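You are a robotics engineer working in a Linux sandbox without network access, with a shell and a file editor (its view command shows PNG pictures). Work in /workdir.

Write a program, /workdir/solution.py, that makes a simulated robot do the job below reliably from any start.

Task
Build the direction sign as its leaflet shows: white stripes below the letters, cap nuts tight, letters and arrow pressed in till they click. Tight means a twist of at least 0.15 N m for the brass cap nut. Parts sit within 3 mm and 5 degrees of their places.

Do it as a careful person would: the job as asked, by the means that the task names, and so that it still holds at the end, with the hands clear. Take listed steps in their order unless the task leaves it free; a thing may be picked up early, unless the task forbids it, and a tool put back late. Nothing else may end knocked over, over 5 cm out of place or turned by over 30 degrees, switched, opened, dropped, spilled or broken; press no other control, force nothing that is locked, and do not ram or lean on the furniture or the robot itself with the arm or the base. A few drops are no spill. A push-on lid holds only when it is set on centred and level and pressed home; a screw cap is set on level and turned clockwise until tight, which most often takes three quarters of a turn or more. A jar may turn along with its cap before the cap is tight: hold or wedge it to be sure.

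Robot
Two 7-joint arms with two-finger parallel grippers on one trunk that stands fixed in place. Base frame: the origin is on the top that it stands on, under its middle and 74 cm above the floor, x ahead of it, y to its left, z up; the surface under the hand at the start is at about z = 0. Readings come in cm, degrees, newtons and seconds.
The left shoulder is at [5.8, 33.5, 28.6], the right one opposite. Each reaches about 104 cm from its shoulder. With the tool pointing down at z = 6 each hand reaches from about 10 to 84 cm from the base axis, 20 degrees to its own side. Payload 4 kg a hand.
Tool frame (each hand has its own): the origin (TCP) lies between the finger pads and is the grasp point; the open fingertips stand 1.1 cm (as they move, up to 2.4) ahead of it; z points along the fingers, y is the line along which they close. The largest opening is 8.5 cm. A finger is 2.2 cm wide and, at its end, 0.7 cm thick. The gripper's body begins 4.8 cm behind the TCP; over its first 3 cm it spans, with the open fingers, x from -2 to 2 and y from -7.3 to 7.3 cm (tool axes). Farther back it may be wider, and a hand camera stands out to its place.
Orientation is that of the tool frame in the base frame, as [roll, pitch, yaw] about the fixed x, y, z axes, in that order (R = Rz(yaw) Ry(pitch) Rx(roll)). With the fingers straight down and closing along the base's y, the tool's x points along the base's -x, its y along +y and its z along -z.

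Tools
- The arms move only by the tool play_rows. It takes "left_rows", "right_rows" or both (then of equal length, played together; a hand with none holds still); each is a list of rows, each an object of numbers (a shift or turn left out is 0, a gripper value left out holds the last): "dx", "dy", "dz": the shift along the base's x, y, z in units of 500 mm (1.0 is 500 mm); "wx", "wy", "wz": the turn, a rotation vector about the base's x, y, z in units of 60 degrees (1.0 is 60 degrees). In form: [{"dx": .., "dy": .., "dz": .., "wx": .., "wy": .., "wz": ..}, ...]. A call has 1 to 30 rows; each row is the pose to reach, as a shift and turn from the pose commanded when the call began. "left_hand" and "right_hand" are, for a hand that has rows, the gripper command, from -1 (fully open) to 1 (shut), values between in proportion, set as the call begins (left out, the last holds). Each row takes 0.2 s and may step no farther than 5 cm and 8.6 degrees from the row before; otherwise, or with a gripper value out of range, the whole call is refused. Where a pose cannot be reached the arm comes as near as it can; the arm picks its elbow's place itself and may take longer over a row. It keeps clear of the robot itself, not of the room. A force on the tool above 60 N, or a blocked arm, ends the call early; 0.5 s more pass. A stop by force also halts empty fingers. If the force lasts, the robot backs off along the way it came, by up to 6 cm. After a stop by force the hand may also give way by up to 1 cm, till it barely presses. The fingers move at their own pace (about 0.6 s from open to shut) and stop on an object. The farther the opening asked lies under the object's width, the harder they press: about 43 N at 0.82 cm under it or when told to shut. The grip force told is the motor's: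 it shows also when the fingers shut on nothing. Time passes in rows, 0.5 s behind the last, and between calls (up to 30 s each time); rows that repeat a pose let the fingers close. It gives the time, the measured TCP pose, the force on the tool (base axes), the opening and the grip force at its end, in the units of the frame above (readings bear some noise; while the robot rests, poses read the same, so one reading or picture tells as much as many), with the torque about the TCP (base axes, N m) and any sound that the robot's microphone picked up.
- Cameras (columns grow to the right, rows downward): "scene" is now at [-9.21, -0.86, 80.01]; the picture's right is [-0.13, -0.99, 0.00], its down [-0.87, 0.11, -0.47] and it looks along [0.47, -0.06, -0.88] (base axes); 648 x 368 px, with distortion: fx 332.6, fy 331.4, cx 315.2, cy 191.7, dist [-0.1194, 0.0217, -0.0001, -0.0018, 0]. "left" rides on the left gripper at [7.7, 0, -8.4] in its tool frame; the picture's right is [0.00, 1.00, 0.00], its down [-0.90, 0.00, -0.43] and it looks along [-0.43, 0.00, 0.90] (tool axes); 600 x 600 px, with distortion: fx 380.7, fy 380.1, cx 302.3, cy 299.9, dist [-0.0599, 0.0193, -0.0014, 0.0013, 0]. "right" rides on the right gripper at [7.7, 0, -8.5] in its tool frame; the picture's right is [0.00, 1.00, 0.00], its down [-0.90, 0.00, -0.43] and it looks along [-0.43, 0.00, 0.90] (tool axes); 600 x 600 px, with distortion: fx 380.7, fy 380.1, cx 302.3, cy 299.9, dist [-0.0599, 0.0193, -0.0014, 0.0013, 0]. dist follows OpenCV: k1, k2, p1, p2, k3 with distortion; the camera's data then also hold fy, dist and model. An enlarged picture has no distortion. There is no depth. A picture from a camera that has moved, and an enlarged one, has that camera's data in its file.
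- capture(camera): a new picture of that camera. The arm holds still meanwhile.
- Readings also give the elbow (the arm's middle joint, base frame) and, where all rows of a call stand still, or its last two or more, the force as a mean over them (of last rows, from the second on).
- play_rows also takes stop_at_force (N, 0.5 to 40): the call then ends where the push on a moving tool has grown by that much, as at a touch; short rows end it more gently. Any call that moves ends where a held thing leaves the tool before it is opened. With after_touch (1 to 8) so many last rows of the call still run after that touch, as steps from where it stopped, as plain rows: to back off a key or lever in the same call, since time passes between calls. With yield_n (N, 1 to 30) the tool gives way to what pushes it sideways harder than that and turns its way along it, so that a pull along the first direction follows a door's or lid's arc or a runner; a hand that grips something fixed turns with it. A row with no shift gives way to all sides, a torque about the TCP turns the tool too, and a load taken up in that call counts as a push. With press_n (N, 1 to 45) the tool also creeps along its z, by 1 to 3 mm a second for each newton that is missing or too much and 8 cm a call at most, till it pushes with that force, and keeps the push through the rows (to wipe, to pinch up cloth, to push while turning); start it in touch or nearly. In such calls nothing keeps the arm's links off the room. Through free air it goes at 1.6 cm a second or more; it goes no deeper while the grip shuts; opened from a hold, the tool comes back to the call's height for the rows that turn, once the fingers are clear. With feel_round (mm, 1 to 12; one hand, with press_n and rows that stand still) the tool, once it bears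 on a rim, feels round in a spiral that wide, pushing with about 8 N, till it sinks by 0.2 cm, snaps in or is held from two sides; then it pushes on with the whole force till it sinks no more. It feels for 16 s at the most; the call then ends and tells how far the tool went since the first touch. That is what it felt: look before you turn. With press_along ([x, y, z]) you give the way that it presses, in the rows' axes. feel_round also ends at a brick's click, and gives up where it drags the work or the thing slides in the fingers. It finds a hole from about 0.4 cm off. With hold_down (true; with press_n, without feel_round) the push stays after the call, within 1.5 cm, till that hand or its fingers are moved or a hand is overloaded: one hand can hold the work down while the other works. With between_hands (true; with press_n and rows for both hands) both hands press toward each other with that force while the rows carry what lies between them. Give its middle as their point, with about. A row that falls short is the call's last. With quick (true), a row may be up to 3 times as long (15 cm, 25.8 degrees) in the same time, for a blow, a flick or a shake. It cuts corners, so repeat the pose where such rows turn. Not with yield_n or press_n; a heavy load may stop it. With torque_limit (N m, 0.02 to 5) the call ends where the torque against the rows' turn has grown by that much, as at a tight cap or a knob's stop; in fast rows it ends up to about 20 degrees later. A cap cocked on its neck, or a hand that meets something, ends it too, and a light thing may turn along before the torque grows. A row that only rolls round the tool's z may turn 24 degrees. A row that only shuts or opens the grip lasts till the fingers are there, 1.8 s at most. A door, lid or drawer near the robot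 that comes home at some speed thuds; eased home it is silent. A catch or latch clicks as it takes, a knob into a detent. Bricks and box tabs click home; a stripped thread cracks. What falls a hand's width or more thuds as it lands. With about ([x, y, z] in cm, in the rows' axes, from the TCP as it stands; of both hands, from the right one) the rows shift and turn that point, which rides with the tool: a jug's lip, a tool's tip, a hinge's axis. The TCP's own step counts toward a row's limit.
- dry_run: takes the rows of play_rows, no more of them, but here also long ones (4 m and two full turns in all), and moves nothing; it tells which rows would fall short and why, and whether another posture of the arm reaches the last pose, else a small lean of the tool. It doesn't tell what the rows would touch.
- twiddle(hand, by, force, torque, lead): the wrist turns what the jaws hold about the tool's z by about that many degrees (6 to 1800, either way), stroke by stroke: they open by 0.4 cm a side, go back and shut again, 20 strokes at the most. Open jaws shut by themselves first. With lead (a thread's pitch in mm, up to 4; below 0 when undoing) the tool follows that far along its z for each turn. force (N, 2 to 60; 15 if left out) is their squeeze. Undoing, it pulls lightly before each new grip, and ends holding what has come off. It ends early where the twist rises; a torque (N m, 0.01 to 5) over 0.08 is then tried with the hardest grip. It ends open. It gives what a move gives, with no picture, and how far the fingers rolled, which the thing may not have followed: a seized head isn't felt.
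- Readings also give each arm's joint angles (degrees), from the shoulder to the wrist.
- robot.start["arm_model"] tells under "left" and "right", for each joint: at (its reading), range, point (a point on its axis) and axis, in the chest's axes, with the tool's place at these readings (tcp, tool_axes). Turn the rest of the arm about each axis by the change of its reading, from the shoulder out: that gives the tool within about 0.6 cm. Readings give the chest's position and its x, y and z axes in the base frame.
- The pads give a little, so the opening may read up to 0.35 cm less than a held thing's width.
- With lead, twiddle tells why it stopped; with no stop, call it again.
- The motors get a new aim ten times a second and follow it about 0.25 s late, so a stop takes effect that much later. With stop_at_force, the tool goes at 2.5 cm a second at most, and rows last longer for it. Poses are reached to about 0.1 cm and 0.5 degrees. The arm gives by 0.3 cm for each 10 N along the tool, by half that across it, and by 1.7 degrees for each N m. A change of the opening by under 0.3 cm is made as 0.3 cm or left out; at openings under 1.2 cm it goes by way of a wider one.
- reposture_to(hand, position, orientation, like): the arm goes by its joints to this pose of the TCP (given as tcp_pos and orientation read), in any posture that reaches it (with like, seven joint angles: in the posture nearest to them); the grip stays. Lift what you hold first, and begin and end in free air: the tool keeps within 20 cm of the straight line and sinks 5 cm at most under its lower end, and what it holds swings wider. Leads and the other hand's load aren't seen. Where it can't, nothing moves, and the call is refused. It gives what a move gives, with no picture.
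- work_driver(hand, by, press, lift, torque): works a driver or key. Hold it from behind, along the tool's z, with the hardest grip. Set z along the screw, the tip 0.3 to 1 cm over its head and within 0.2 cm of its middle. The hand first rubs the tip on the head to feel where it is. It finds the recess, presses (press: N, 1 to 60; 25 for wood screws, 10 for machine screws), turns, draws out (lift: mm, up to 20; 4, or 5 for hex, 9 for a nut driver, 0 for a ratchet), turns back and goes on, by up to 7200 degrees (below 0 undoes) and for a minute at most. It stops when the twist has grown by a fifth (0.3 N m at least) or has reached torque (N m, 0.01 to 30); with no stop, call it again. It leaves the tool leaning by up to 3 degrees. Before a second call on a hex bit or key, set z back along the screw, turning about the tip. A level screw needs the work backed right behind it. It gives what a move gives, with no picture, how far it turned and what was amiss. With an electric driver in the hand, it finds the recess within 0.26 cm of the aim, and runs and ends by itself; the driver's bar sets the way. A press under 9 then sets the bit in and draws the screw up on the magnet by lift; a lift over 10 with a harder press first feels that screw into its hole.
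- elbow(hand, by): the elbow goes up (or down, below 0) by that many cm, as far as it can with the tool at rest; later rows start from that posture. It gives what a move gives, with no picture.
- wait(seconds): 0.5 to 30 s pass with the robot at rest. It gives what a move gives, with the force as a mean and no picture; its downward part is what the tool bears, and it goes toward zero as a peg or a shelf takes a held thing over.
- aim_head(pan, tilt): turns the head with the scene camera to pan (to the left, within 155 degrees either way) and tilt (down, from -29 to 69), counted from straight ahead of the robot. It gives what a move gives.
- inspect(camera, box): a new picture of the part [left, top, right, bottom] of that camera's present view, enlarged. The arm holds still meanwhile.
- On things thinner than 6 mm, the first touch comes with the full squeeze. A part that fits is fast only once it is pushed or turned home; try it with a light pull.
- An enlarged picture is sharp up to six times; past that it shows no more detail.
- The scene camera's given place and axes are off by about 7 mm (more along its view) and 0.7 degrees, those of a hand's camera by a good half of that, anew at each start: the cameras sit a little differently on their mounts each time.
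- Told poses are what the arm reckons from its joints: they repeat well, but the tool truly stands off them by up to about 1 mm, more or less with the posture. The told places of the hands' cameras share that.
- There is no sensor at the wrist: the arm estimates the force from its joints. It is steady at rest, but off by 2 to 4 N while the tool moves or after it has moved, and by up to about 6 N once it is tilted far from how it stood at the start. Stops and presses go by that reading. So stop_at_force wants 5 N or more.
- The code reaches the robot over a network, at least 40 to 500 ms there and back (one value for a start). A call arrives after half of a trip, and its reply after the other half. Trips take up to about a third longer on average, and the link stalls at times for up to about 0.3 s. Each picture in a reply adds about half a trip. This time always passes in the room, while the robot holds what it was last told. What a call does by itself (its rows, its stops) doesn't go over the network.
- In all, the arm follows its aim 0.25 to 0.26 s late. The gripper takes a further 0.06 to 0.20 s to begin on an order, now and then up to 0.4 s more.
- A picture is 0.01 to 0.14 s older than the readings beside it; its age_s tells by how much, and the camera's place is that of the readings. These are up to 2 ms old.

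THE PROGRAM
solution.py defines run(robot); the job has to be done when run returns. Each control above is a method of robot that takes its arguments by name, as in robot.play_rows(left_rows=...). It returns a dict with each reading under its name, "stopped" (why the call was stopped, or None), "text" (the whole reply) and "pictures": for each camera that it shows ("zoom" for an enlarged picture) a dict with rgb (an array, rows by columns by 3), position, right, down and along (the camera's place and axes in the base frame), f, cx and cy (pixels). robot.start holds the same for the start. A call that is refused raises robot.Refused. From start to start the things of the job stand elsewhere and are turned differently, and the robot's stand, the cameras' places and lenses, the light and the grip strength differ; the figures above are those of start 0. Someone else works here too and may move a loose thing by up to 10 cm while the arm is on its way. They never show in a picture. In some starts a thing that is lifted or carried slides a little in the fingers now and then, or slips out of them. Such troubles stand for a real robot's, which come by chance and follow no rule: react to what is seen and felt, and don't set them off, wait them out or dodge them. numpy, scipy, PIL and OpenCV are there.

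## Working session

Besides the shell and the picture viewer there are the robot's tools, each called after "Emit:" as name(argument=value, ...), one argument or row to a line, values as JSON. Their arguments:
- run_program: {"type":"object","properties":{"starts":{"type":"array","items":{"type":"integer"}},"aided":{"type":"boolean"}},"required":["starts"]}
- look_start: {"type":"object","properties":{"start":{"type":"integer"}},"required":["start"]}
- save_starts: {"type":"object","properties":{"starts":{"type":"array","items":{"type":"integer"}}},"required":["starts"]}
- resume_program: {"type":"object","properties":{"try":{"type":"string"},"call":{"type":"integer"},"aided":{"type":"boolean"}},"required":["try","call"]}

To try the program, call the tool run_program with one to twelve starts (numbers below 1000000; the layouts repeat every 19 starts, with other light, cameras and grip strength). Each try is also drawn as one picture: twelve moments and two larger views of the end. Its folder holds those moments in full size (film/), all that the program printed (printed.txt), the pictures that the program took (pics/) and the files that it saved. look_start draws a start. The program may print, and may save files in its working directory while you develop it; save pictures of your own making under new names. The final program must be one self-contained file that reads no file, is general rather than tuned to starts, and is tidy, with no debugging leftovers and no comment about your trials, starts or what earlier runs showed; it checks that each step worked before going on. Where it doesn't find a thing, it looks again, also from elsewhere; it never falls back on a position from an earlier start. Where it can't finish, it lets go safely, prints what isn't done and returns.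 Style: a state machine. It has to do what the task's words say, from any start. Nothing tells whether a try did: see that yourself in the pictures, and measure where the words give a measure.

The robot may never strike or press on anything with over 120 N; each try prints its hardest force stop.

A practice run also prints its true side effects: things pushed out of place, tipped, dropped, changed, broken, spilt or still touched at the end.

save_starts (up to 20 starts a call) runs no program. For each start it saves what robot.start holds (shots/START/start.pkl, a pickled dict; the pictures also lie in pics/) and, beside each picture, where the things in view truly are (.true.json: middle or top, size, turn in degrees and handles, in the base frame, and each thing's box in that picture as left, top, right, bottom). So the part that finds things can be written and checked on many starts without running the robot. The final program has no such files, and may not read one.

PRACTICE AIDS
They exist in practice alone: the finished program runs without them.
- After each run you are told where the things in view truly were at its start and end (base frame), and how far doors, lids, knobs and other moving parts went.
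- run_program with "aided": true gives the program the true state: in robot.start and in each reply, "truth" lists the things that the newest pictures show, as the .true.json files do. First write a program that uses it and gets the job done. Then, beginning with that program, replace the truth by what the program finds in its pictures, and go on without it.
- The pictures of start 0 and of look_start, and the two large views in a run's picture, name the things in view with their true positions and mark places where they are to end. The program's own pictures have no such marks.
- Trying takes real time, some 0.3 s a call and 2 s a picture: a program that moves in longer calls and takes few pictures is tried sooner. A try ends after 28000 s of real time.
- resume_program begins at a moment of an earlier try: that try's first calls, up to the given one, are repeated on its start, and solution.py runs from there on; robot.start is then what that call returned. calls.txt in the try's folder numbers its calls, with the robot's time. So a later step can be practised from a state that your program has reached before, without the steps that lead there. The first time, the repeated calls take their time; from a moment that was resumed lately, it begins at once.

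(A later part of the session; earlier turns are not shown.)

```bash
cd /workdir; cat src/25_pictures.py src/30_body.py
```

```text
# ---------------------------------------------------------------- pictures

class Camera:
    """A camera, with the correction of its told place that the program finds."""

    def __init__(self, name, start):
        self.name = name
        self.correction = np.eye(4)
        self.first = Picture(self, start["pictures"][name])
        self.mount = inverse(tool_pose(start, name)) @ self.first.told if name in HANDS else None

    def on(self, tool):
        """The frame of a hand camera at a tool pose."""
        return tool @ self.mount @ self.correction

    def box_round(self, tool, point, radius):
        local = apply(inverse(self.on(tool)), point)
        centre = self.first.pixels(local[None])[0]
        size = np.array(self.first.rgb.shape[1::-1])
        half = np.clip(radius * self.first.focal[0] / max(local[2], 1) * np.linalg.norm(local) / max(local[2], 1), 50, size.min() / 2)
        centre = np.clip(centre, half, size - half)
        return (*(centre - half), *(centre + half))


class Picture:
    def __init__(self, camera, data):
        self.camera = camera
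        self.rgb = np.ascontiguousarray(data["rgb"])
        axes = np.array([data["right"], data["down"], data["along"]], float).T
        self.told = pose(data["position"], Rotation.from_matrix(axes).as_matrix())
        self.focal = np.array([data["f"], data.get("fy", data["f"])])
        self.centre = np.array([data["cx"], data["cy"]]) - 0.5       # counted from the first pixel's middle
        self.distortion = np.array(data.get("dist", np.zeros(5)), float)
        self.smoothed = {}
        self.cover = []                     # shapes and poses of what stands in the view
        self.spheres = np.zeros((0, 4))     # and the robot's arms and mast

    @property
    def frame(self):
        return self.told @ self.camera.correction

    @property
    def eye(self):
        return self.frame[:3, 3]

    def pixels(self, local):
        """Pixels of points in the camera's frame; those behind it or far aside land off the picture."""
        depth = np.maximum(local[..., 2], 1e-3)
        x, y = np.clip(local[..., 0] / depth, -1.5, 1.5), np.clip(local[..., 1] / depth, -1.5, 1.5)
        if self.distortion.any():
            k1, k2, p1, p2, k3 = self.distortion
            r2 = x * x + y * y
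            gain = 1 + r2 * (k1 + r2 * (k2 + r2 * k3))
            x, y = x * gain + 2 * p1 * x * y + p2 * (r2 + 2 * x * x), y * gain + p1 * (r2 + 2 * y * y) + 2 * p2 * x * y
        return np.stack([x, y], axis=-1) * self.focal + self.centre

    def project(self, points):
        return self.pixels(apply(inverse(self.frame), points))

    def inside(self, pixels, margin=2):
        return ((pixels > margin) & (pixels < np.array(self.rgb.shape[1::-1]) - 1 - margin)).all(axis=-1)

    def shows(self, points, cover=(), grow=0.08):
        """Which of the points lie in the picture with nothing in front of them."""
        eye = self.eye
        shown = self.inside(self.project(points), 4)
        centres = self.spheres[:, :3] - eye
        rays = points[shown] - eye
        along = np.clip(unit(rays) @ centres.T, 0, np.linalg.norm(rays, axis=1)[:, None])
        aside = np.sum(centres ** 2, axis=1) - 2 * along * (unit(rays) @ centres.T) + along ** 2
        shown[shown] = (aside > (self.spheres[:, 3] + grow) ** 2).all(axis=1)
        for shape, frame in (*cover, *self.cover):
            back = inverse(frame)
            shown[shown] = ~shape.hides(apply(back, points[shown]), apply(back, eye), grow)
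        return shown

    def scale(self, point):
        """Pixels to the centimetre at a point."""
        return self.focal[0] / max(apply(inverse(self.frame), point)[2], 1.0)

    def sample(self, pixels, blur=0.0):
        """Colours at a two-dimensional array of pixels."""
        blur = round(blur * 2) / 2
        if blur not in self.smoothed:
            image = self.rgb.astype(np.float32)
            self.smoothed[blur] = cv2.GaussianBlur(image, (0, 0), blur) if blur else image
        pixels = pixels.astype(np.float32)
        return cv2.remap(self.smoothed[blur], pixels[..., 0], pixels[..., 1], cv2.INTER_LINEAR,
                         borderMode=cv2.BORDER_REPLICATE)


class Plan:
    """A part of a picture redrawn as seen from straight above, on a level plane."""

    def __init__(self, picture, low, high, height, scale):
        self.picture, self.low, self.scale, self.height = picture, np.array(low, float), scale, height
        self.columns, self.rows = np.ceil((np.array(high) - self.low) * scale).astype(int)
        self.coarse = self.places(np.stack(np.meshgrid(np.arange(-3, self.columns + 6, 3), np.arange(-3, self.rows + 6, 3)), axis=-1))
        self.cells = self.places(np.moveaxis(np.indices((self.rows, self.columns))[::-1], 0, -1))
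        self.visible = self.clear_of((), 0.4)
        blur = 0.4 * picture.scale(self.coarse.mean(axis=(0, 1))) / scale
        logs = np.log(picture.sample(self.refined(picture.project(self.coarse)), np.clip(blur, 1, 4)) + 8)
        self.colours = np.stack([logs[..., 2] - logs[..., 0], logs[..., 1] - logs[..., 0], logs.mean(axis=-1)])

    def refined(self, coarse):
        rows, columns = (np.indices((self.rows, self.columns), np.float32) + 3) / 3
        return cv2.remap(coarse.astype(np.float32), columns, rows, cv2.INTER_LINEAR)

    def clear_of(self, cover, grow):
        return self.refined(self.picture.shows(self.coarse.reshape(-1, 3), cover, grow).reshape(self.coarse.shape[:2])) > 0.6

    def places(self, pixels):
        xy = np.asarray(pixels) / self.scale + self.low
        return np.concatenate([xy, np.full((*xy.shape[:-1], 1), self.height)], axis=-1)

    def pixels(self, points):
        """Where points of any height show on the plan."""
        eye = self.picture.eye
        rays = points - eye
        return (eye[:2] + rays[..., :2] * ((self.height - eye[2]) / rays[..., 2:]) - self.low) * self.scale

    def unlike(self, table):
        """How much bluer, greener and brighter than the cells that show the table each cell is."""
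        return self.colours - np.median(self.colours[:, table], axis=1)[:, None, None]

# ---------------------------------------------------------------- the room

LEAFLET_WIDTH, LEAFLET_TOP = 42.0, (13.9, 26.2)        # its top edge is so far behind and above its foot
TRAVEL_FLOOR = 5.4          # fingertips and loads travel above this height, clear of studs and nuts
ARM_GIVE = 0.037            # cm for each newton along the tool


class Trouble(Exception):
    """A step did not work."""


class Room:
    """What the arms have to keep away from, as far as it has been seen."""

    def __init__(self):
        self.table = None       # lowest and highest x and y; walls stand at the far and the right edge
        self.leaflet = None     # frame in the middle of its foot, x pointing away from the reader

    def on_table(self, points, margin=0.0):
        low, high = self.table
        return ((points[..., :2] > low + margin) & (points[..., :2] < high - margin)).all(axis=-1)

    def gap(self, points):
        """Distance of points from the walls and the leaflet, less a margin."""
        gaps = np.full(points.shape[:-1], 100.0)
        if self.table is not None:
            low, high = self.table
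            gaps = np.minimum(high[0] - points[..., 0], points[..., 1] - low[1]) - 2.0
        if self.leaflet is not None:
            x, y, z = np.moveaxis(apply(inverse(self.leaflet), points), -1, 0)
            sine, cosine = unit(LEAFLET_TOP)
            front = np.maximum(z * sine - x * cosine, z - LEAFLET_TOP[1] - 1)
            beside = np.abs(y) - LEAFLET_WIDTH / 2
            outside = np.hypot(np.maximum(front, 0), np.maximum(beside, 0))
            gaps = np.minimum(gaps, outside + np.minimum(np.maximum(front, beside), 0) - 0.8)
        return gaps


# ---------------------------------------------------------------- moving

def sphere_gaps(centres, radii, others):
    spans = np.linalg.norm(centres[:, :, None] - others[..., None, :, :3], axis=-1)
    return (spans - radii[:, None] - others[..., None, :, 3]).min(axis=(1, 2))


def subdivide(start, poses, step=4.8):
    """Poses from start through the given ones, no farther apart than a row may be."""
    rows = []
    for target in poses:
        offset, twist = target[:3, 3] - start[:3, 3], turn_vector(target[:3, :3] @ start[:3, :3].T)
        count = max(1, math.ceil(max(np.linalg.norm(offset) / step, np.linalg.norm(twist) / 8.3)))
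        rows += [pose(start[:3, 3] + offset * k / count, turn(twist * k / count) @ start[:3, :3])
                 for k in range(1, count + 1)]
        start = target
    return rows


class Body:
    """The robot: its readings, safe movements and pictures. One arm works while the other is parked."""

    def __init__(self, robot):
        self.robot = robot
        self.reading = robot.start
        self.tools = {hand: tool_pose(robot.start, hand) for hand in HANDS}
        self.aims = dict(self.tools)        # the commanded poses, which rows refer to
        self.arms = {hand: Arm(hand, robot.start) for hand in HANDS}
        self.room = Room()
        self.parked = set()
        self.clicks = 0
        self.random = np.random.default_rng(0)
        self.cameras = {name: Camera(name, robot.start) for name in ("scene",) + HANDS}

    def tool(self, hand):
        return self.tools[hand]

    def posture(self, hand):
        return np.array(self.reading[hand + "_joint angles"])

    def opening(self, hand):
        return self.reading[hand + "_gripper_width"]

    def force(self, hand):
        return np.array(self.reading[hand + "_force"])

    def call(self, control, **arguments):
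        try:
            self.reading = getattr(self.robot, control)(**arguments)
        except self.robot.Refused as refusal:
            raise Trouble(f"{control} was refused: {refusal}")
        self.tools = {hand: tool_pose(self.reading, hand) for hand in HANDS}
        self.clicks += any(sound in str(self.reading.get("heard")) for sound in ("snap", "click"))
        if "hand" in arguments:
            self.aims[arguments["hand"]] = self.tools[arguments["hand"]]
        return self.reading

    def aim_head(self, pan, tilt):
        if np.abs(np.subtract(self.reading["head pan, tilt"], (pan, tilt))).max() > 0.5:
            self.call("aim_head", pan=pan, tilt=tilt)

    def parking(self, hand):
        return np.array([0, -25, 0, 75, 0, 108, np.clip(self.posture(hand)[6], -130, 130)], float)

    def clearance(self, hand, postures, floor=None, other_parked=True):
        """For each posture, the room left to the table, the furniture and the robot itself."""
        arm = self.arms[hand]
        other = HANDS[hand == "left"]
        centres, radii = arm.spheres(postures)
        others, other_radii = self.arms[other].spheres(
            self.parking(other) if other_parked and other not in self.parked else self.posture(other))
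        robot = np.concatenate([MAST_SPHERES, self.arms[other].foot_spheres, np.c_[others[0], other_radii]])
        upper_arm = np.concatenate([centres[:, :4], np.broadcast_to(radii[:4, None], (len(centres), 4, 1))], axis=2)
        links, hand_end = len(LINK_SPHERES), len(LINK_SPHERES) + len(HAND_SPHERES)
        gaps = [(self.room.gap(centres) - radii)[:, 1:].min(axis=1),
                (centres[:, :hand_end, 2] - radii[:hand_end]).min(axis=1),
                (centres[:, 1:links, 2] - radii[1:links]).min(axis=1) - TRAVEL_FLOOR,
                sphere_gaps(centres[:, 1:], radii[1:], robot) - 1.0,
                sphere_gaps(centres[:, links - 2:], radii[links - 2:], arm.foot_spheres) - 1.0,
                sphere_gaps(centres[:, links - 1:], radii[links - 1:], upper_arm) - 1.0]
        if floor is not None:
            tips = apply_each(arm.chain(postures)[2], (0, 0, 2.5))[:, 2]
            gaps += [tips - floor, (centres[:, links:, 2] - np.minimum(radii[links:], 1.5)).min(axis=1) - floor]
        return np.min(gaps, axis=0)

    def reach(self, hand, poses, floor=None):
        """The best posture at the first pose from which the hand gets to all of them, and its cost."""
        arm = self.arms[hand]
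        postures, swivels = arm.postures_for(poses[0])
        if not len(postures):
            return None, math.inf
        costs, reached = np.abs(swivels) / 25, np.ones(len(postures), bool)
        later = postures
        for target in poses:
            later, there = arm.settle(later, target)
            clearance, room = self.clearance(hand, later, floor), arm.limit_room(later)
            floor = None
            reached &= there & (clearance > 0) & (room > 2)
            costs += (np.maximum(12 - room, 0) / 4 + np.maximum(1.5 - clearance, 0) / 2) / len(poses)
            if not reached.any():
                return None, math.inf
        best = np.argmin(np.where(reached, costs, math.inf))
        return postures[best], costs[best]

    def play(self, hand, poses, opening=None, **options):
        """Plays tool poses as rows; returns why it stopped early, if it did."""
        for first in range(0, len(poses), 30):
            start, rows = self.aims[hand], []
            for target in poses[first:first + 30]:
                offset = (target[:3, 3] - start[:3, 3]) / 50
                twist = turn_vector(target[:3, :3] @ start[:3, :3].T) / 60
                rows.append(dict(zip(("dx", "dy", "dz", "wx", "wy", "wz"), map(float, (*offset, *twist)))))
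            if opening is not None:
                options[hand + "_hand"] = float(np.clip(1 - 2 * opening / FULL_OPENING, -1, 1))
            stopped = self.call("play_rows", **{hand + "_rows": rows}, **options)["stopped"]
            lag = twist_between(target, self.tool(hand))
            if "press_n" in options:
                self.aims[hand] = pose(-ARM_GIVE * self.force(hand)[2] * UP) @ self.tool(hand)
            elif stopped or np.linalg.norm(lag[:3]) > 2.5:
                self.aims[hand] = self.tool(hand)
            else:
                self.aims[hand] = twisted(target, 0.3 * lag)
            if stopped:
                return stopped
        return None

    def grip(self, hand, opening, rows=3):
        self.play(hand, [self.aims[hand]] * rows, opening)
        return self.opening(hand)

    def rest(self, hand):
        self.play(hand, [self.aims[hand]] * 2)

    def line(self, hand, *poses, step=4.0, opening=None, **options):
        """Moves straight through the poses; returns why it stopped early, if it did."""
        return self.play(hand, subdivide(self.aims[hand], poses, step), opening, **options)

    def move(self, hand, *poses, step=4.0, opening=None):
        """Moves straight through the poses, which have to be reached."""
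        stopped = self.line(hand, *poses, step=step, opening=opening)
        if not stopped and distance(self.tool(hand), poses[-1]) > 0.4:
            self.aims[hand] = self.tool(hand)
            stopped = self.line(hand, poses[-1], step=step)
        if stopped or distance(self.tool(hand), poses[-1]) > 0.6:
            raise Trouble(f"the {hand} hand fell short of its pose: {stopped or 'out of reach'}")

    def trim(self, hand, target, within=0.04):
        """Takes out what is left sideways between the tool and a pose that it has nearly reached."""
        for _ in range(4):
            left = (target - self.tool(hand))[:2, 3]
            DEBUG("trim", left.round(3), level=2)
            if np.linalg.norm(left) < within:
                break
            self.play(hand, [shift(*0.6 * left) @ self.aims[hand]] * 2)
            self.aims[hand] = target

    def can_follow(self, hand, poses, floor=None, margin=0.0):
        postures = self.arms[hand].follow(self.posture(hand), subdivide(self.tool(hand), poses))
        return postures is not None and self.clearance(hand, postures, floor, False).min() > margin

    def reposture(self, hand, posture):
        target = self.arms[hand].chain(posture)[2][0]
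        angles = Rotation.from_matrix(target[:3, :3]).as_euler("xyz", degrees=True)
        reply = self.call("reposture_to", hand=hand, position=target[:3, 3].tolist(),
                          orientation=angles.tolist(), like=posture.tolist())
        if reply["stopped"]:
            raise Trouble(f"the {hand} arm was stopped: {reply['stopped']}")

    @staticmethod
    def between(first, second, step=3.0):
        return np.linspace(first, second, 2 + int(np.abs(second - first).max() / step))

    def joint_path(self, hand, goal):
        """Postures to pass on a clear way to the goal posture."""
        start = self.posture(hand)
        least = min(0.0, *(self.clearance(hand, np.array([start, goal]), TRAVEL_FLOOR, False) - 0.1))

        def clear(first, second):
            return self.clearance(hand, self.between(first, second), TRAVEL_FLOOR, False).min() > least

        if clear(start, goal):
            return [goal]
        raised = np.array([0, -8, 0, -4, 0, 12, 0.0])
        drawn_in = np.array([0, 8, 0, 118, 0, 54, 0.0])
        own = np.array([1, 0, 0, 0, 0, 0, 1])
        vias = [(start + goal) / 2 + k * raised for k in (0.5, 1, 2)]
        for end in (start, goal, (start + goal) / 2):
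            vias += [end + k * raised for k in (0.5, 1.5)] + [own * end + drawn_in + k * raised for k in (0, 1.5)]
        for _ in range(60):
            middle = start + (goal - start) * self.random.uniform(size=7)
            vias.append(middle + self.random.uniform(0, 2.5) * raised + self.random.normal(size=7) * (20, 6, 15, 8, 10, 6, 25))
        vias = np.array(vias)
        vias = vias[(self.arms[hand].limit_room(vias) > 3) & (self.clearance(hand, vias, TRAVEL_FLOOR, False) > 0.5)]
        lengths = np.linalg.norm(vias - start, axis=1) + np.linalg.norm(vias - goal, axis=1)
        leaving, arriving = [], []
        for via in vias[np.argsort(lengths)]:
            leaves, arrives = clear(start, via), clear(via, goal)
            if leaves and arrives:
                return [via, goal]
            leaving += [via] * bool(leaves)
            arriving += [via] * bool(arrives)
        for first in leaving[:8]:
            for second in arriving[:8]:
                if clear(first, second):
                    return [first, second, goal]
        raise Trouble(f"no clear way for the {hand} arm")

    def go_to_posture(self, hand, goal, opening=None):
        """Follows a clear joint path: by rows where the arm keeps to it by itself, else by its joints."""
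        arm = self.arms[hand]
        for via in self.joint_path(hand, goal):
            tools = arm.chain(self.between(self.posture(hand), via, 0.5))[2]
            poses = [self.tool(hand)]
            for tool, ahead in zip(tools, tools[1:]):
                if distance(poses[-1], ahead) > 4.7 or np.linalg.norm(turn_vector(inverse(poses[-1]) @ ahead)) > 8.2:
                    poses.append(tool)
            poses = poses[1:] + [tools[-1]]
            planned = self.clearance(hand, self.between(self.posture(hand), via), None, False).min()
            postures = arm.follow(self.posture(hand), poses)
            if (postures is not None and arm.limit_room(postures).min() > min(8, arm.limit_room(self.posture(hand)))
                    and np.abs(postures[-1] - via).max() < 60
                    and self.clearance(hand, postures, None, False).min() > min(planned - 0.2, 3.0)):
                stopped = self.line(hand, *poses, step=4.8, opening=opening)
                DEBUG("rows", hand, len(poses), "want", via.round(), "pred", postures[-1].round(), "got", self.posture(hand).round(), level=2)
                if stopped:
                    raise Trouble(f"the {hand} arm was stopped: {stopped}")
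                if distance(self.tool(hand), poses[-1]) < 0.5:
                    continue
            DEBUG("reposture", hand, self.posture(hand).round(), via.round())
            self.reposture(hand, via)

    def raised(self, hand, tool):
        """The lowest pose straight above this one at which the hand and its load may travel."""
        spheres = np.concatenate([HAND_SPHERES, self.arms[hand].load, [(0, 0, 2.5, 0)]])
        lowest = (apply(tool, spheres[:, :3])[:, 2] - np.minimum(spheres[:, 3], 1.5)).min()
        return tool if lowest > TRAVEL_FLOOR else shift(z=TRAVEL_FLOOR + 0.5 - lowest) @ tool

    def rise(self, hand):
        above = self.raised(hand, self.tool(hand))
        if distance(above, self.tool(hand)) > 0.1:
            self.move(hand, above, step=2.5)

    def park(self, hand):
        if hand not in self.parked:
            self.rise(hand)
            self.go_to_posture(hand, self.parking(hand))
            self.parked.add(hand)

    def travel(self, hand, target, then=(), opening=None):
        """Goes to a pose in free air, in a posture from which the poses in `then` can be reached."""
        self.park(HANDS[hand == "left"])
        self.parked.discard(hand)
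        self.rise(hand)
        above = self.raised(hand, target)
        poses = [above, target, *then]
        near = distance(self.tool(hand), above) < 15
        if not (near and self.can_follow(hand, poses) and self.can_follow(hand, [above], TRAVEL_FLOOR - 0.5)):
            posture, _ = self.reach(hand, poses)
            if posture is None:
                raise Trouble(f"the {hand} hand cannot reach its pose")
            self.go_to_posture(hand, posture, opening)
            if not self.can_follow(hand, poses):
                self.reposture(hand, posture)
        self.move(hand, above, target, opening=opening)

    def picture(self, name, box=None):
        """A picture, or an enlarged part of it, with what the robot and the leaflet cover in it."""
        if box is None:
            data = self.robot.capture(camera=name)["pictures"][name]
        else:
            data = self.robot.inspect(camera=name, box=[int(v) for v in box])["pictures"]["zoom"]
        picture = Picture(self.cameras[name], data)
        if name in HANDS:
            self.tools[name] = picture.told @ inverse(picture.camera.mount)
        return self.covered(picture)

    def foreseen(self, hand, tool, posture):
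        """A stand-in for the picture that a hand camera would take with the other arm parked."""
        picture = copy.copy(self.cameras[hand].first)
        picture.told = tool @ self.cameras[hand].mount
        other = HANDS[hand == "left"]
        return self.covered(picture, {hand: posture, other: self.parking(other)}, tool)

    def covered(self, picture, postures=None, tool=None):
        picture.cover, spheres = [], [MAST_SPHERES[MAST_SPHERES[:, 2] < 70]]
        for hand, arm in self.arms.items():
            posture = postures[hand] if postures else self.posture(hand)
            spheres += [arm.foot_spheres, arm.outline_spheres(posture, hand != picture.camera.name)]
        picture.spheres = np.concatenate(spheres)
        if self.room.leaflet is not None:
            picture.cover.append((SHAPES["leaflet"], self.room.leaflet @ spin(x=90)))
        if picture.camera.name in HANDS:
            tool = self.tool(picture.camera.name) if tool is None else tool
            opening = self.opening(picture.camera.name)
            picture.cover += [(SHAPES["finger"], tool @ spin(z=side) @ shift(0, opening / 2, finger_reach(opening)))
                              for side in (0, 180)] + [(SHAPES["palm"], tool)]
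        return picture

    def view_of(self, hand, point, radius):
        """An enlarged picture of the ball round a point, from where the hand camera is."""
        return self.picture(hand, self.cameras[hand].box_round(self.tool(hand), point, radius))

    def viewpoint(self, hand, point, away, yaw, tilt=0.0):
        """The tool pose from which the hand camera has a point clear of the fingers, so far away."""
        tool = pointing_down((0, 0, 0), yaw, tilt)
        return pose(point - apply(self.cameras[hand].on(tool), away * unit((0, -0.2, 1)))) @ tool
```

```bash
cd /workdir; cat src/40_shapes.py src/45_fitting.py src/50_bench.py
```

```text
# ---------------------------------------------------------------- the shapes of the parts

def circle(radius, centre=(0, 0), corners=32):
    angles = np.arange(corners) * 2 * math.pi / corners
    return np.c_[np.cos(angles), np.sin(angles)] * radius + centre


def rectangle(length, width, centre=(0, 0)):
    return np.array([(-1, -1), (1, -1), (1, 1), (-1, 1)]) * (length / 2, width / 2) + centre


def mirrored(half, axis):
    """The outline made of a half and its mirror image."""
    half = np.array(half, float)
    other = half[::-1] * ((-1, 1) if axis == "y" else (1, -1))
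    return np.array([*half, *(point for point in other if not np.isclose(half, point).all(axis=1).any())])


def along_outline(outline, spacing):
    """Evenly spread points on an outline, with the outline's direction at each."""
    points, directions = [], []
    for start, end in zip(outline, np.roll(outline, -1, axis=0)):
        count = max(1, round(np.linalg.norm(end - start) / spacing))
        points.append(start + (end - start) * (np.arange(count)[:, None] + 0.5) / count)
        directions.append(np.tile(unit(end - start), (count, 1)))
    return np.concatenate(points), np.concatenate(directions)


class Prism:
    """An anticlockwise outline drawn up from bottom to top, with outlines marked on its top."""

    def __init__(self, outline, bottom, top, spacing=0.15, marks=(), ends=(True, True)):
        self.outline, self.bottom, self.top = np.array(outline, float), bottom, top
        self.low, self.high = self.outline.min(axis=0), self.outline.max(axis=0)
        self.cell = (self.high - self.low + 2).max() / 300
        columns, rows = np.ceil((self.high - self.low + 2) / self.cell).astype(int)
        inside = np.zeros((rows, columns), np.uint8)
        cv2.fillPoly(inside, [np.round((self.outline - self.low + 1) / self.cell * 16).astype(np.int32)], 1, shift=4)
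        self.field = self.cell * (cv2.distanceTransform(1 - inside, cv2.DIST_L2, 5)
                                  - np.maximum(cv2.distanceTransform(inside, cv2.DIST_L2, 5) - 1, 0))
        rows = []

        def add(points, directions, one_face, other_face, sharp):
            rows.append(np.column_stack([np.broadcast_to(value, (len(points), 3)) for value in
                                         (points, directions, one_face, other_face)] + [np.full(len(points), sharp)]))

        points, directions = (np.pad(value, ((0, 0), (0, 1))) for value in along_outline(self.outline, spacing))
        for height, face, shown in zip((bottom, top), (-UP, UP), ends):
            if shown:
                add(points + height * UP, directions, np.cross(directions, UP), face, True)
        normals = np.cross(np.pad(unit(np.roll(self.outline, -1, axis=0) - self.outline), ((0, 0), (0, 1))), UP)
        count = max(1, round((top - bottom) / min(spacing, 0.25)))
        heights = bottom + (top - bottom) * (np.arange(count) + 0.5) / count
        for corner, before, after in zip(self.outline, np.roll(normals, 1, axis=0), normals):
            add(np.c_[np.tile(corner, (count, 1)), heights], UP, before, after, before @ after < 0.9)
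        for mark in marks:
            points, directions = (np.pad(value, ((0, 0), (0, 1))) for value in along_outline(np.array(mark), spacing))
            add(points + top * UP, directions, UP, UP, True)
        self.edges = np.concatenate(rows)

    def moved(self, offset):
        prism = copy.copy(self)
        prism.outline, prism.low, prism.high = (value + offset[:2] for value in (self.outline, self.low, self.high))
        prism.bottom, prism.top = self.bottom + offset[2], self.top + offset[2]
        prism.edges = self.edges + np.pad(offset, (0, 10))
        return prism

    def across(self, points):
        """Signed distance from the outline."""
        index = np.round((points[..., :2] - self.low + 1) / self.cell)
        within = np.clip(index, 0, np.array(self.field.shape[::-1]) - 1).astype(int)
        return self.field[within[..., 1], within[..., 0]] + np.linalg.norm(index - within, axis=-1) * self.cell

    def gap(self, points):
        across, beyond = self.across(points), np.maximum(self.bottom - points[..., 2], points[..., 2] - self.top)
        return np.hypot(np.maximum(across, 0), np.maximum(beyond, 0)) + np.minimum(np.maximum(across, beyond), 0)

    def hides(self, points, eye, grow=0.0):
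        """Which points the prism, grown by so much, hides from the eye."""
        rays = eye - points
        rays[np.abs(rays) < 1e-6] = 1e-6
        low, high = np.r_[self.low, self.bottom + 0.01] - grow, np.r_[self.high, self.top - 0.01] + grow
        first, second = (low - points) / rays, (high - points) / rays
        enter, leave = np.maximum(np.minimum(first, second).max(axis=1), 0), np.maximum(first, second).min(axis=1)
        hidden = leave > enter
        steps = enter[hidden, None] + (leave - enter)[hidden, None] * np.linspace(0.03, 0.97, 9)
        passed = points[hidden, None] + steps[..., None] * rays[hidden, None]
        hidden[hidden] = self.across(passed).min(axis=1) < grow - 0.02 - self.cell / 2
        return hidden


class Shape:
    """A rigid thing made of prisms. Its origin is on its underside."""

    def __init__(self, *prisms):
        self.prisms = prisms
        self.edges = np.concatenate([prism.edges for prism in prisms])
        self.corners = np.concatenate([np.c_[prism.outline, np.full(len(prism.outline), height)]
                                       for prism in prisms for height in (prism.bottom, prism.top)])
        self.outline, self.top = prisms[0].outline, prisms[0].top
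        self.low, self.high = self.corners.min(axis=0), self.corners.max(axis=0)
        self.middle = np.array([0, 0, (prisms[0].bottom + self.top) / 2])
        self.radius = np.linalg.norm(self.corners - self.middle, axis=1).max()

    def filling(self):
        """Points evenly spread through the shape."""
        axes = [np.arange(low + 0.03, high, 0.11) for low, high in zip(self.low, self.high)]
        points = np.stack(np.meshgrid(*axes), axis=-1).reshape(-1, 3)
        return points[self.gap(points) < 0.01]

    def skin(self):
        return self.filling[self.gap(self.filling) > -0.13]

    def gap(self, points):
        return np.min([prism.gap(points) for prism in self.prisms], axis=0)

    def hides(self, points, eye, grow=0.0):
        return np.any([prism.hides(points, eye, grow) for prism in self.prisms], axis=0)

    def edges_seen_from(self, eye):
        """Points on the edges that show from a place, and the edges' directions."""
        rays = unit(eye - self.edges[:, :3])
        one, other = (np.sum(rays * self.edges[:, k:k + 3], axis=1) for k in (6, 9))
        edges = self.edges[np.where(self.edges[:, 12] > 0, np.maximum(one, other) > 0.1, one * other < 0)]
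        edges = edges[~self.hides(edges[:, :3], eye)]
        return edges[:, :3], edges[:, 3:6]


PLATE_TOP, STUD_TOP, BARREL_HEIGHT, SLAT_THICKNESS = 1.2, 4.3, 1.8, 0.6
LETTER_THICKNESS, PIN_LENGTH, BOARD_TOP, REST_TOP, PLATE_ROUNDING = 1.2, 0.8, 1.4, 1.6, 0.12
NUT_WIDTH, NUT_TURNS, NUT_PITCH = 2.19, 6, 0.1
STUD_ALONG, ROW_ACROSS = 12.2, {"green": 4.5, "blue": -4.5}
STUDS = [(along, across) for across in ROW_ACROSS.values() for along in (-STUD_ALONG, STUD_ALONG)]

# For each letter: its slat, its place along the slat, its two pins and its outline.
LETTERS = {
    "E": ("green", -5.6, [(-1.05, 1.5), (0.8, -1.65)],
          mirrored([(-1.5, -2.1), (1.5, -2.1), (1.5, -1.2), (-0.6, -1.2), (-0.6, -0.45), (1.2, -0.45)], "x")),
    "X": ("green", -1.3, [(-0.82, -1.5), (0.82, 1.5)],
          mirrored([(0, -1.0), (0.6, -2.1), (1.7, -2.1), (0.55, 0), (1.7, 2.1), (0.6, 2.1), (0, 1.0)], "y")),
    "I": ("green", 2.1, [(0, -1.4), (0, 1.4)], rectangle(1.2, 4.2)),
    "T": ("green", 5.4, [(-1.0, 1.65), (0, -1.5)],
          mirrored([(0.45, -2.1), (0.45, 1.2), (1.6, 1.2), (1.6, 2.1)], "y")),
    "W": ("blue", -5.2, [(-1.95, 1.5), (1.1, -1.4)],
          mirrored([(0, 0.4), (0.6, -2.1), (1.6, -2.1), (2.6, 2.1), (1.6, 2.1), (1.1, -0.1), (0.5, 2.1)], "y")),
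    "C": ("blue", 0.1, [(-1.15, -0.6), (0.9, 1.65)],
          mirrored([(-1.6, -1.3), (-0.8, -2.1), (1.6, -2.1), (1.6, -1.2), (-0.4, -1.2), (-0.7, -0.9)], "x")),
    "arrow": ("blue", 5.7, [(-1.8, 0), (1.3, 0)],
              mirrored([(-2.6, -0.6), (0.2, -0.6), (0.2, -1.9), (2.6, 0)], "x")),
}
STRIPE = rectangle(21, 0.35, (0, -2.55))
BOARD_HOLES = [(-10.8, 4.02), (-9.83, -2.87), (-7.62, -4.87), (-2.73, -5.18), (2.12, -4.78), (5.26, -2.94), (-7.65, 4.98),
               (-4.26, 4.88), (-2.73, -2.08), (-1.24, 3.18), (2.36, 2.9), (8.88, 4.0), (11.7, 4.0), (5.22, 5.93)]


def slat_shape(colour):
    marks = [circle(0.35, (along, 0), 16) for along in (-STUD_ALONG, STUD_ALONG)] + [STRIPE]
    marks += [circle(0.235, (place + x, y), 12) for slat, place, pins, _ in LETTERS.values() if slat == colour for x, y in pins]
    return Shape(Prism(rectangle(28, 5.8), 0, SLAT_THICKNESS, 0.4, marks))


def pin_prisms(centre):
    return (Prism(circle(0.2, centre, 20), -0.56, 0, 0.08, ends=(False, False)),
            Prism(circle(0.15, centre, 20), -0.7, -0.64, 0.03, ends=(False, False)),
            Prism(circle(0.09, centre, 14), -PIN_LENGTH, -0.77, ends=(True, False)))


def letter_shape(pins, outline):
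    return Shape(Prism(outline, 0, LETTER_THICKNESS), *(prism for pin in pins for prism in pin_prisms(pin)))


def stud_prisms(centre):
    return (Prism(circle(0.3, centre, 20), PLATE_TOP, STUD_TOP - 0.15, 0.1),
            Prism(circle(0.2, centre, 12), STUD_TOP - 0.05, STUD_TOP, ends=(False, True)))


SHAPES = {name: letter_shape(pins, outline) for name, (_, _, pins, outline) in LETTERS.items()}
SHAPES.update(
    green=slat_shape("green"), blue=slat_shape("blue"),
    barrel=Shape(Prism(circle(0.95, corners=48), 0, BARREL_HEIGHT, marks=[circle(0.35, corners=24)])),
    nut=Shape(Prism(circle(NUT_WIDTH / 2, corners=40), 0, 1.17)),
    stripe=Shape(Prism(STRIPE, SLAT_THICKNESS - 0.1, SLAT_THICKNESS, 1.0)),
    rest=Shape(Prism(rectangle(2.4, 5.8), 0, REST_TOP, 1.0)),
    finger=Shape(Prism(rectangle(FINGER_WIDTH, 0.85, (0, 0.425)), -4.0, 0, 1.0),
                 Prism(rectangle(1.8, 0.8, (0, 1.2)), -4.0, -0.6, 1.0),
                 Prism(rectangle(3.0, 3.0, (0, 1.9)), -8.0, -3.3, 1.0),
                 Prism(rectangle(3.0, 3.2, (0, 5.0)), -8.0, -4.3, 1.0)),
    palm=Shape(Prism(rectangle(4.6, 12), -9.0, -4.6, 1.0)),
    leaflet=Shape(Prism([(0, 0), (16, 0), LEAFLET_TOP], -LEAFLET_WIDTH / 2, LEAFLET_WIDTH / 2, 1.0)),
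    stud=Shape(*stud_prisms((0, 0))),
    board=Shape(Prism(rectangle(28, 16), 0, BOARD_TOP, 0.6, [circle(0.34, hole, 12) for hole in BOARD_HOLES])),
    plate=Shape(Prism(rectangle(31, 18), 0, PLATE_TOP - PLATE_ROUNDING, 0.6), *(prism for stud in STUDS for prism in stud_prisms(stud))))

# ---------------------------------------------------------------- fitting shapes to pictures

FREE = (5, 5, 5, 60, 60, 60)                # how far a fit may leave its guess: x, y, z and the turns about them
LEVEL = (5, 5, 0.1, 0.3, 0.3, 60)
COARSE_TO_FINE = (0.3, 0.2, 0.13, 0.08, 0.05, 0.03, 0.02)


class Edges:
    """The colour edges that a picture shows near the edges of a shape at a pose."""

    def __init__(self, picture, shape, frame, reach, cover=()):
        self.picture = picture
        local, directions = shape.edges_seen_from(apply(inverse(frame), picture.eye))
        points = apply(frame, local)
        pixels = picture.project(points)
        along = (picture.project(points + 0.01 * directions @ frame[:3, :3].T) - pixels) * 100
        self.scale = picture.scale(points.mean(axis=0)) if len(points) else 1.0
        keep = picture.shows(points, cover) & (np.linalg.norm(along, axis=1) > 0.25 * self.scale)
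        self.local, self.pixels, along = local[keep], pixels[keep], unit(along[keep])
        self.normals = along[:, ::-1] * (1, -1)
        self.lengthwise = np.abs(directions[keep, 0]) > 0.9
        self.width = max(reach * self.scale, 0.7)
        if not len(self.local):
            self.offsets = self.strengths = np.zeros((0, 1))
            return
        step = max(0.5, self.width / 6)
        offsets = np.arange(-17, 18) * step
        lines = self.pixels[:, None] + offsets[:, None] * self.normals[:, None]
        blur = float(np.clip(step, 1.0, 2.5))
        colours = sum(picture.sample(lines + k * blur * along[:, None], blur) for k in (-1.5, 0, 1.5)) / 3
        slope = np.linalg.norm(colours[:, 2:] - colours[:, :-2], axis=2) / (2 * step) * math.hypot(blur, 0.8)
        before, peak, after = slope[:, :-2], slope[:, 1:-1], slope[:, 2:]
        self.offsets = offsets[2:-2] + step * np.clip((after - before) / np.maximum(2 * (2 * peak - before - after), 1e-9), -0.5, 0.5)
        faint = 1.25 + 0.025 * colours[:, 2:-2].mean(axis=2)
        self.strengths = np.where((peak >= before) & (peak > after), peak ** 2 / (peak ** 2 + faint ** 2), 0)

    def match(self, frame):
        """The points, how far the picture's edges lie from them in pixels, and how sure that is."""
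        points = apply(frame, self.local)
        moved = np.sum((self.picture.project(points) - self.pixels) * self.normals, axis=1)
        apart = self.offsets - moved[:, None]
        weights = self.strengths * np.exp(-0.5 * (apart / self.width) ** 2)
        total = weights.sum(axis=1)
        return points, (weights * apart).sum(axis=1) / np.maximum(total, 1e-9), np.minimum(total, 1)

    def slopes(self, points):
        """How the points' pixels move along the normals as the points move."""
        view = self.picture.frame
        local = apply(inverse(view), points)
        across = self.normals * self.picture.focal / local[:, 2:]
        return np.c_[across, -np.sum(across * local[:, :2], axis=1) / local[:, 2]] @ view[:3, :3].T


def twist_rows(slopes, points, frame):
    """Slopes by a shift and a turn in a frame's own axes."""
    rotation = frame[:3, :3]
    return np.c_[slopes @ rotation, np.cross(points - frame[:3, 3], slopes) @ rotation * math.pi / 180]


def twist_between(first, second):
    change = inverse(first) @ second
    return np.r_[change[:3, 3], np.degrees(cv2.Rodrigues(change[:3, :3])[0][:, 0])]


def twisted(frame, twist):
    return frame @ pose(twist[:3], turn(twist[3:]))


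def adjust(items, pictures, reaches=COARSE_TO_FINE, camera=None, cover=()):
    """Fits (shape, guess, freedom) items to the pictures, and with them a camera's correction if one
    is given. Returns the poses."""
    guesses = [guess for _, guess, _ in items] + ([np.eye(4)] if camera else [])
    frames = guesses[:len(items)] + ([camera.correction] if camera else [])
    stiffness = 1 / np.concatenate([freedom for _, _, freedom in items] + ([(1, 1, 1, 1, 1, 1)] if camera else [])) ** 2
    for reach in reaches:
        found = [(k, Edges(picture, item[0], frames[k], reach, cover)) for k, item in enumerate(items) for picture in pictures]
        for _ in range(3):
            normal = np.diag(stiffness)
            pull = -stiffness * np.concatenate([twist_between(*pair) for pair in zip(guesses, frames)])
            for k, edges in found:
                points, apart, sure = edges.match(frames[k])
                slopes = edges.slopes(points)
                rows = np.zeros((len(points), len(pull)))
                rows[:, 6 * k:6 * k + 6] = twist_rows(slopes, points, frames[k])
                if camera:
                    rows[:, -6:] = -twist_rows(slopes, points, edges.picture.frame)
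                weights = sure / (1.5 * edges.width) ** 2
                normal += rows.T @ (rows * weights[:, None])
                pull += rows.T @ (apart * weights)
            change = np.linalg.solve(normal, pull).reshape(-1, 6)
            frames = [twisted(frame, twist) for frame, twist in zip(frames, change)]
            if camera:
                camera.correction = frames[-1]
    return frames[:len(items)]


def support(shape, frame, pictures, cover=(), reach=0.03):
    """How much of a shape's edges the pictures bear out, from 0 to 1."""
    shares = []
    for picture in pictures:
        sure = Edges(picture, shape, frame, reach, cover).match(frame)[2]
        shares.append(sure.sum() / max(len(sure), 25))
    return float(np.mean(shares))


def firm_support(shape, frame, pictures, cover=()):
    """The support of the edges along a long shape or that of the others, whichever is less."""
    edges = [Edges(picture, shape, frame, 0.04, cover) for picture in pictures]
    sure = np.concatenate([found.match(frame)[2] for found in edges])
    lengthwise = np.concatenate([found.lengthwise for found in edges])
    return min(sure[group].sum() / max(group.sum(), 12) for group in (lengthwise, ~lengthwise))


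def merit(shape, frame, pictures, cover=()):
    """The edge points that the pictures bear out, less the ones that they do not; for comparing poses."""
    return sum(np.sum(2 * Edges(picture, shape, frame, 0.025, cover).match(frame)[2] - 1.2) for picture in pictures)


def fit(shape, guess, pictures, freedom=FREE, reaches=COARSE_TO_FINE, cover=()):
    frame, = adjust([(shape, guess, np.array(freedom, float))], pictures, reaches, cover=cover)
    return frame, support(shape, frame, pictures, cover)


# ---------------------------------------------------------------- what lies on the table

ROUND = ("barrel", "nut")
KIT = {"barrel": 4, "nut": 4, **dict.fromkeys(LETTERS, 1)}
ORDER = ("barrel", "green", "blue", "nut", "I", "E", "X", "T", "W", "C", "arrow")
SLAT_LEVEL = PLATE_TOP + BARREL_HEIGHT


def seats(kind):
    """Where parts of this kind belong, relative to the plate."""
    if kind in ROUND:
        return [shift(*stud, PLATE_TOP if kind == "barrel" else SLAT_LEVEL + SLAT_THICKNESS) for stud in STUDS]
    if kind in ROW_ACROSS:
        return [shift(0, ROW_ACROSS[kind], SLAT_LEVEL)]
    colour, place = LETTERS[kind][:2]
    return [seats(colour)[0] @ shift(place, 0, SLAT_THICKNESS)]


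def entry_depth(kind):
    """How far above its seat a part meets its studs or holes."""
    return PIN_LENGTH if kind in LETTERS else STUD_TOP - seats(kind)[0][2, 3]


def in_place(kind, off):
    """Whether a part that is so far off its seat is on its studs or in its holes."""
    return np.linalg.norm(off[:2, 3]) < 0.25 and -0.4 < off[2, 3] < (0.85 if kind == "nut" else 0.5) and angle_between(off[:3, 2], UP) < 6


class Part:
    def __init__(self, kind, frame):
        self.kind, self.shape, self.frame = kind, SHAPES[kind], frame
        self.worth = 1.0        # how well the picture matched
        self.failures = 0

    @property
    def middle(self):
        return apply(self.frame, self.shape.middle)


def equivalents(kind, frame):
    """The poses in which a part of this kind looks the same as in the given one."""
    if kind in ("X", "I"):
        return [frame, frame @ spin(z=180)]
    if kind not in ROUND:
        return [frame]
    axis = frame[:3, 2]
    level = unit(np.cross(UP, axis)) if abs(axis[2]) < 0.98 else unit(np.cross(axis, (1, 0, 0)))
    frame = pose(frame[:3, 3], np.c_[np.cross(level, axis), level, axis])
    frames = [frame @ spin(z=angle) for angle in range(0, 360, 30)]
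    if kind == "barrel":
        frames += [other @ shift(z=BARREL_HEIGHT) @ spin(y=180) for other in frames]
    return frames


class Bench:
    """The things on the table, as far as they have been seen."""

    def __init__(self):
        self.fixtures = []      # the wooden board and the slats' rests
        self.plate = None
        self.loose = []
        self.built = []         # the parts on the plate; their frames are relative to it

    def fitted(self):
        """The built parts where they now are."""
        return [Part(part.kind, self.plate.frame @ part.frame) for part in self.built]

    def studs(self):
        return [Part("stud", self.plate.frame @ shift(*stud)) for stud in STUDS] if self.plate else []

    def sign(self):
        """Shapes and poses of the plate and of what is built on it."""
        return [(part.shape, part.frame) for part in [self.plate] + self.fitted()] if self.plate else []

    def whole_sign(self):
        """The plate and what is built on it as one shape."""
        return Shape(*self.plate.shape.prisms, *(part.shape.prisms[0].moved(part.frame[:3, 3]) for part in self.built))

    def of_kind(self, kind):
        return [part for part in self.loose if part.kind == kind]

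    def free_seats(self, kind):
        taken = [part.middle for part in self.built if part.kind == kind]
        return [seat for seat in seats(kind) if all(np.linalg.norm(seat[:3, 3] - middle) > 3 for middle in taken)]

    def seat_of(self, part):
        """The free seat that a loose part is in, or None."""
        for seat in self.free_seats(part.kind):
            for frame in equivalents(part.kind, part.frame):
                off = inverse(self.plate.frame @ seat) @ frame
                if in_place(part.kind, off) and abs(heading(off)) < 20:
                    return seat
        return None

    def to_do(self):
        return [kind for kind in ORDER if self.free_seats(kind)]

    def wanted(self):
        """The kinds of small parts that are not built in yet, with their numbers."""
        left = {kind: count - sum(part.kind == kind for part in self.built) for kind, count in KIT.items()}
        return {kind: count for kind, count in left.items() if count}

    def things(self, without=None):
        return [(part.shape, part.frame) for part in self.fixtures + self.loose if part is not without] + self.sign()

    def gap(self, points, without=None, matters=3.0):
        """Distance of points from the table and the things on it, right as far as it matters."""
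        gaps = points[..., 2].copy()
        middle = points.reshape(-1, 3).mean(axis=0)
        spread = np.linalg.norm(points - middle, axis=-1).max()
        for shape, frame in self.things(without):
            back = inverse(frame)
            if box_gap(apply(back, middle), shape.low, shape.high) < spread + matters:
                gaps = np.minimum(gaps, shape.gap(apply(back, points)))
        return gaps
```

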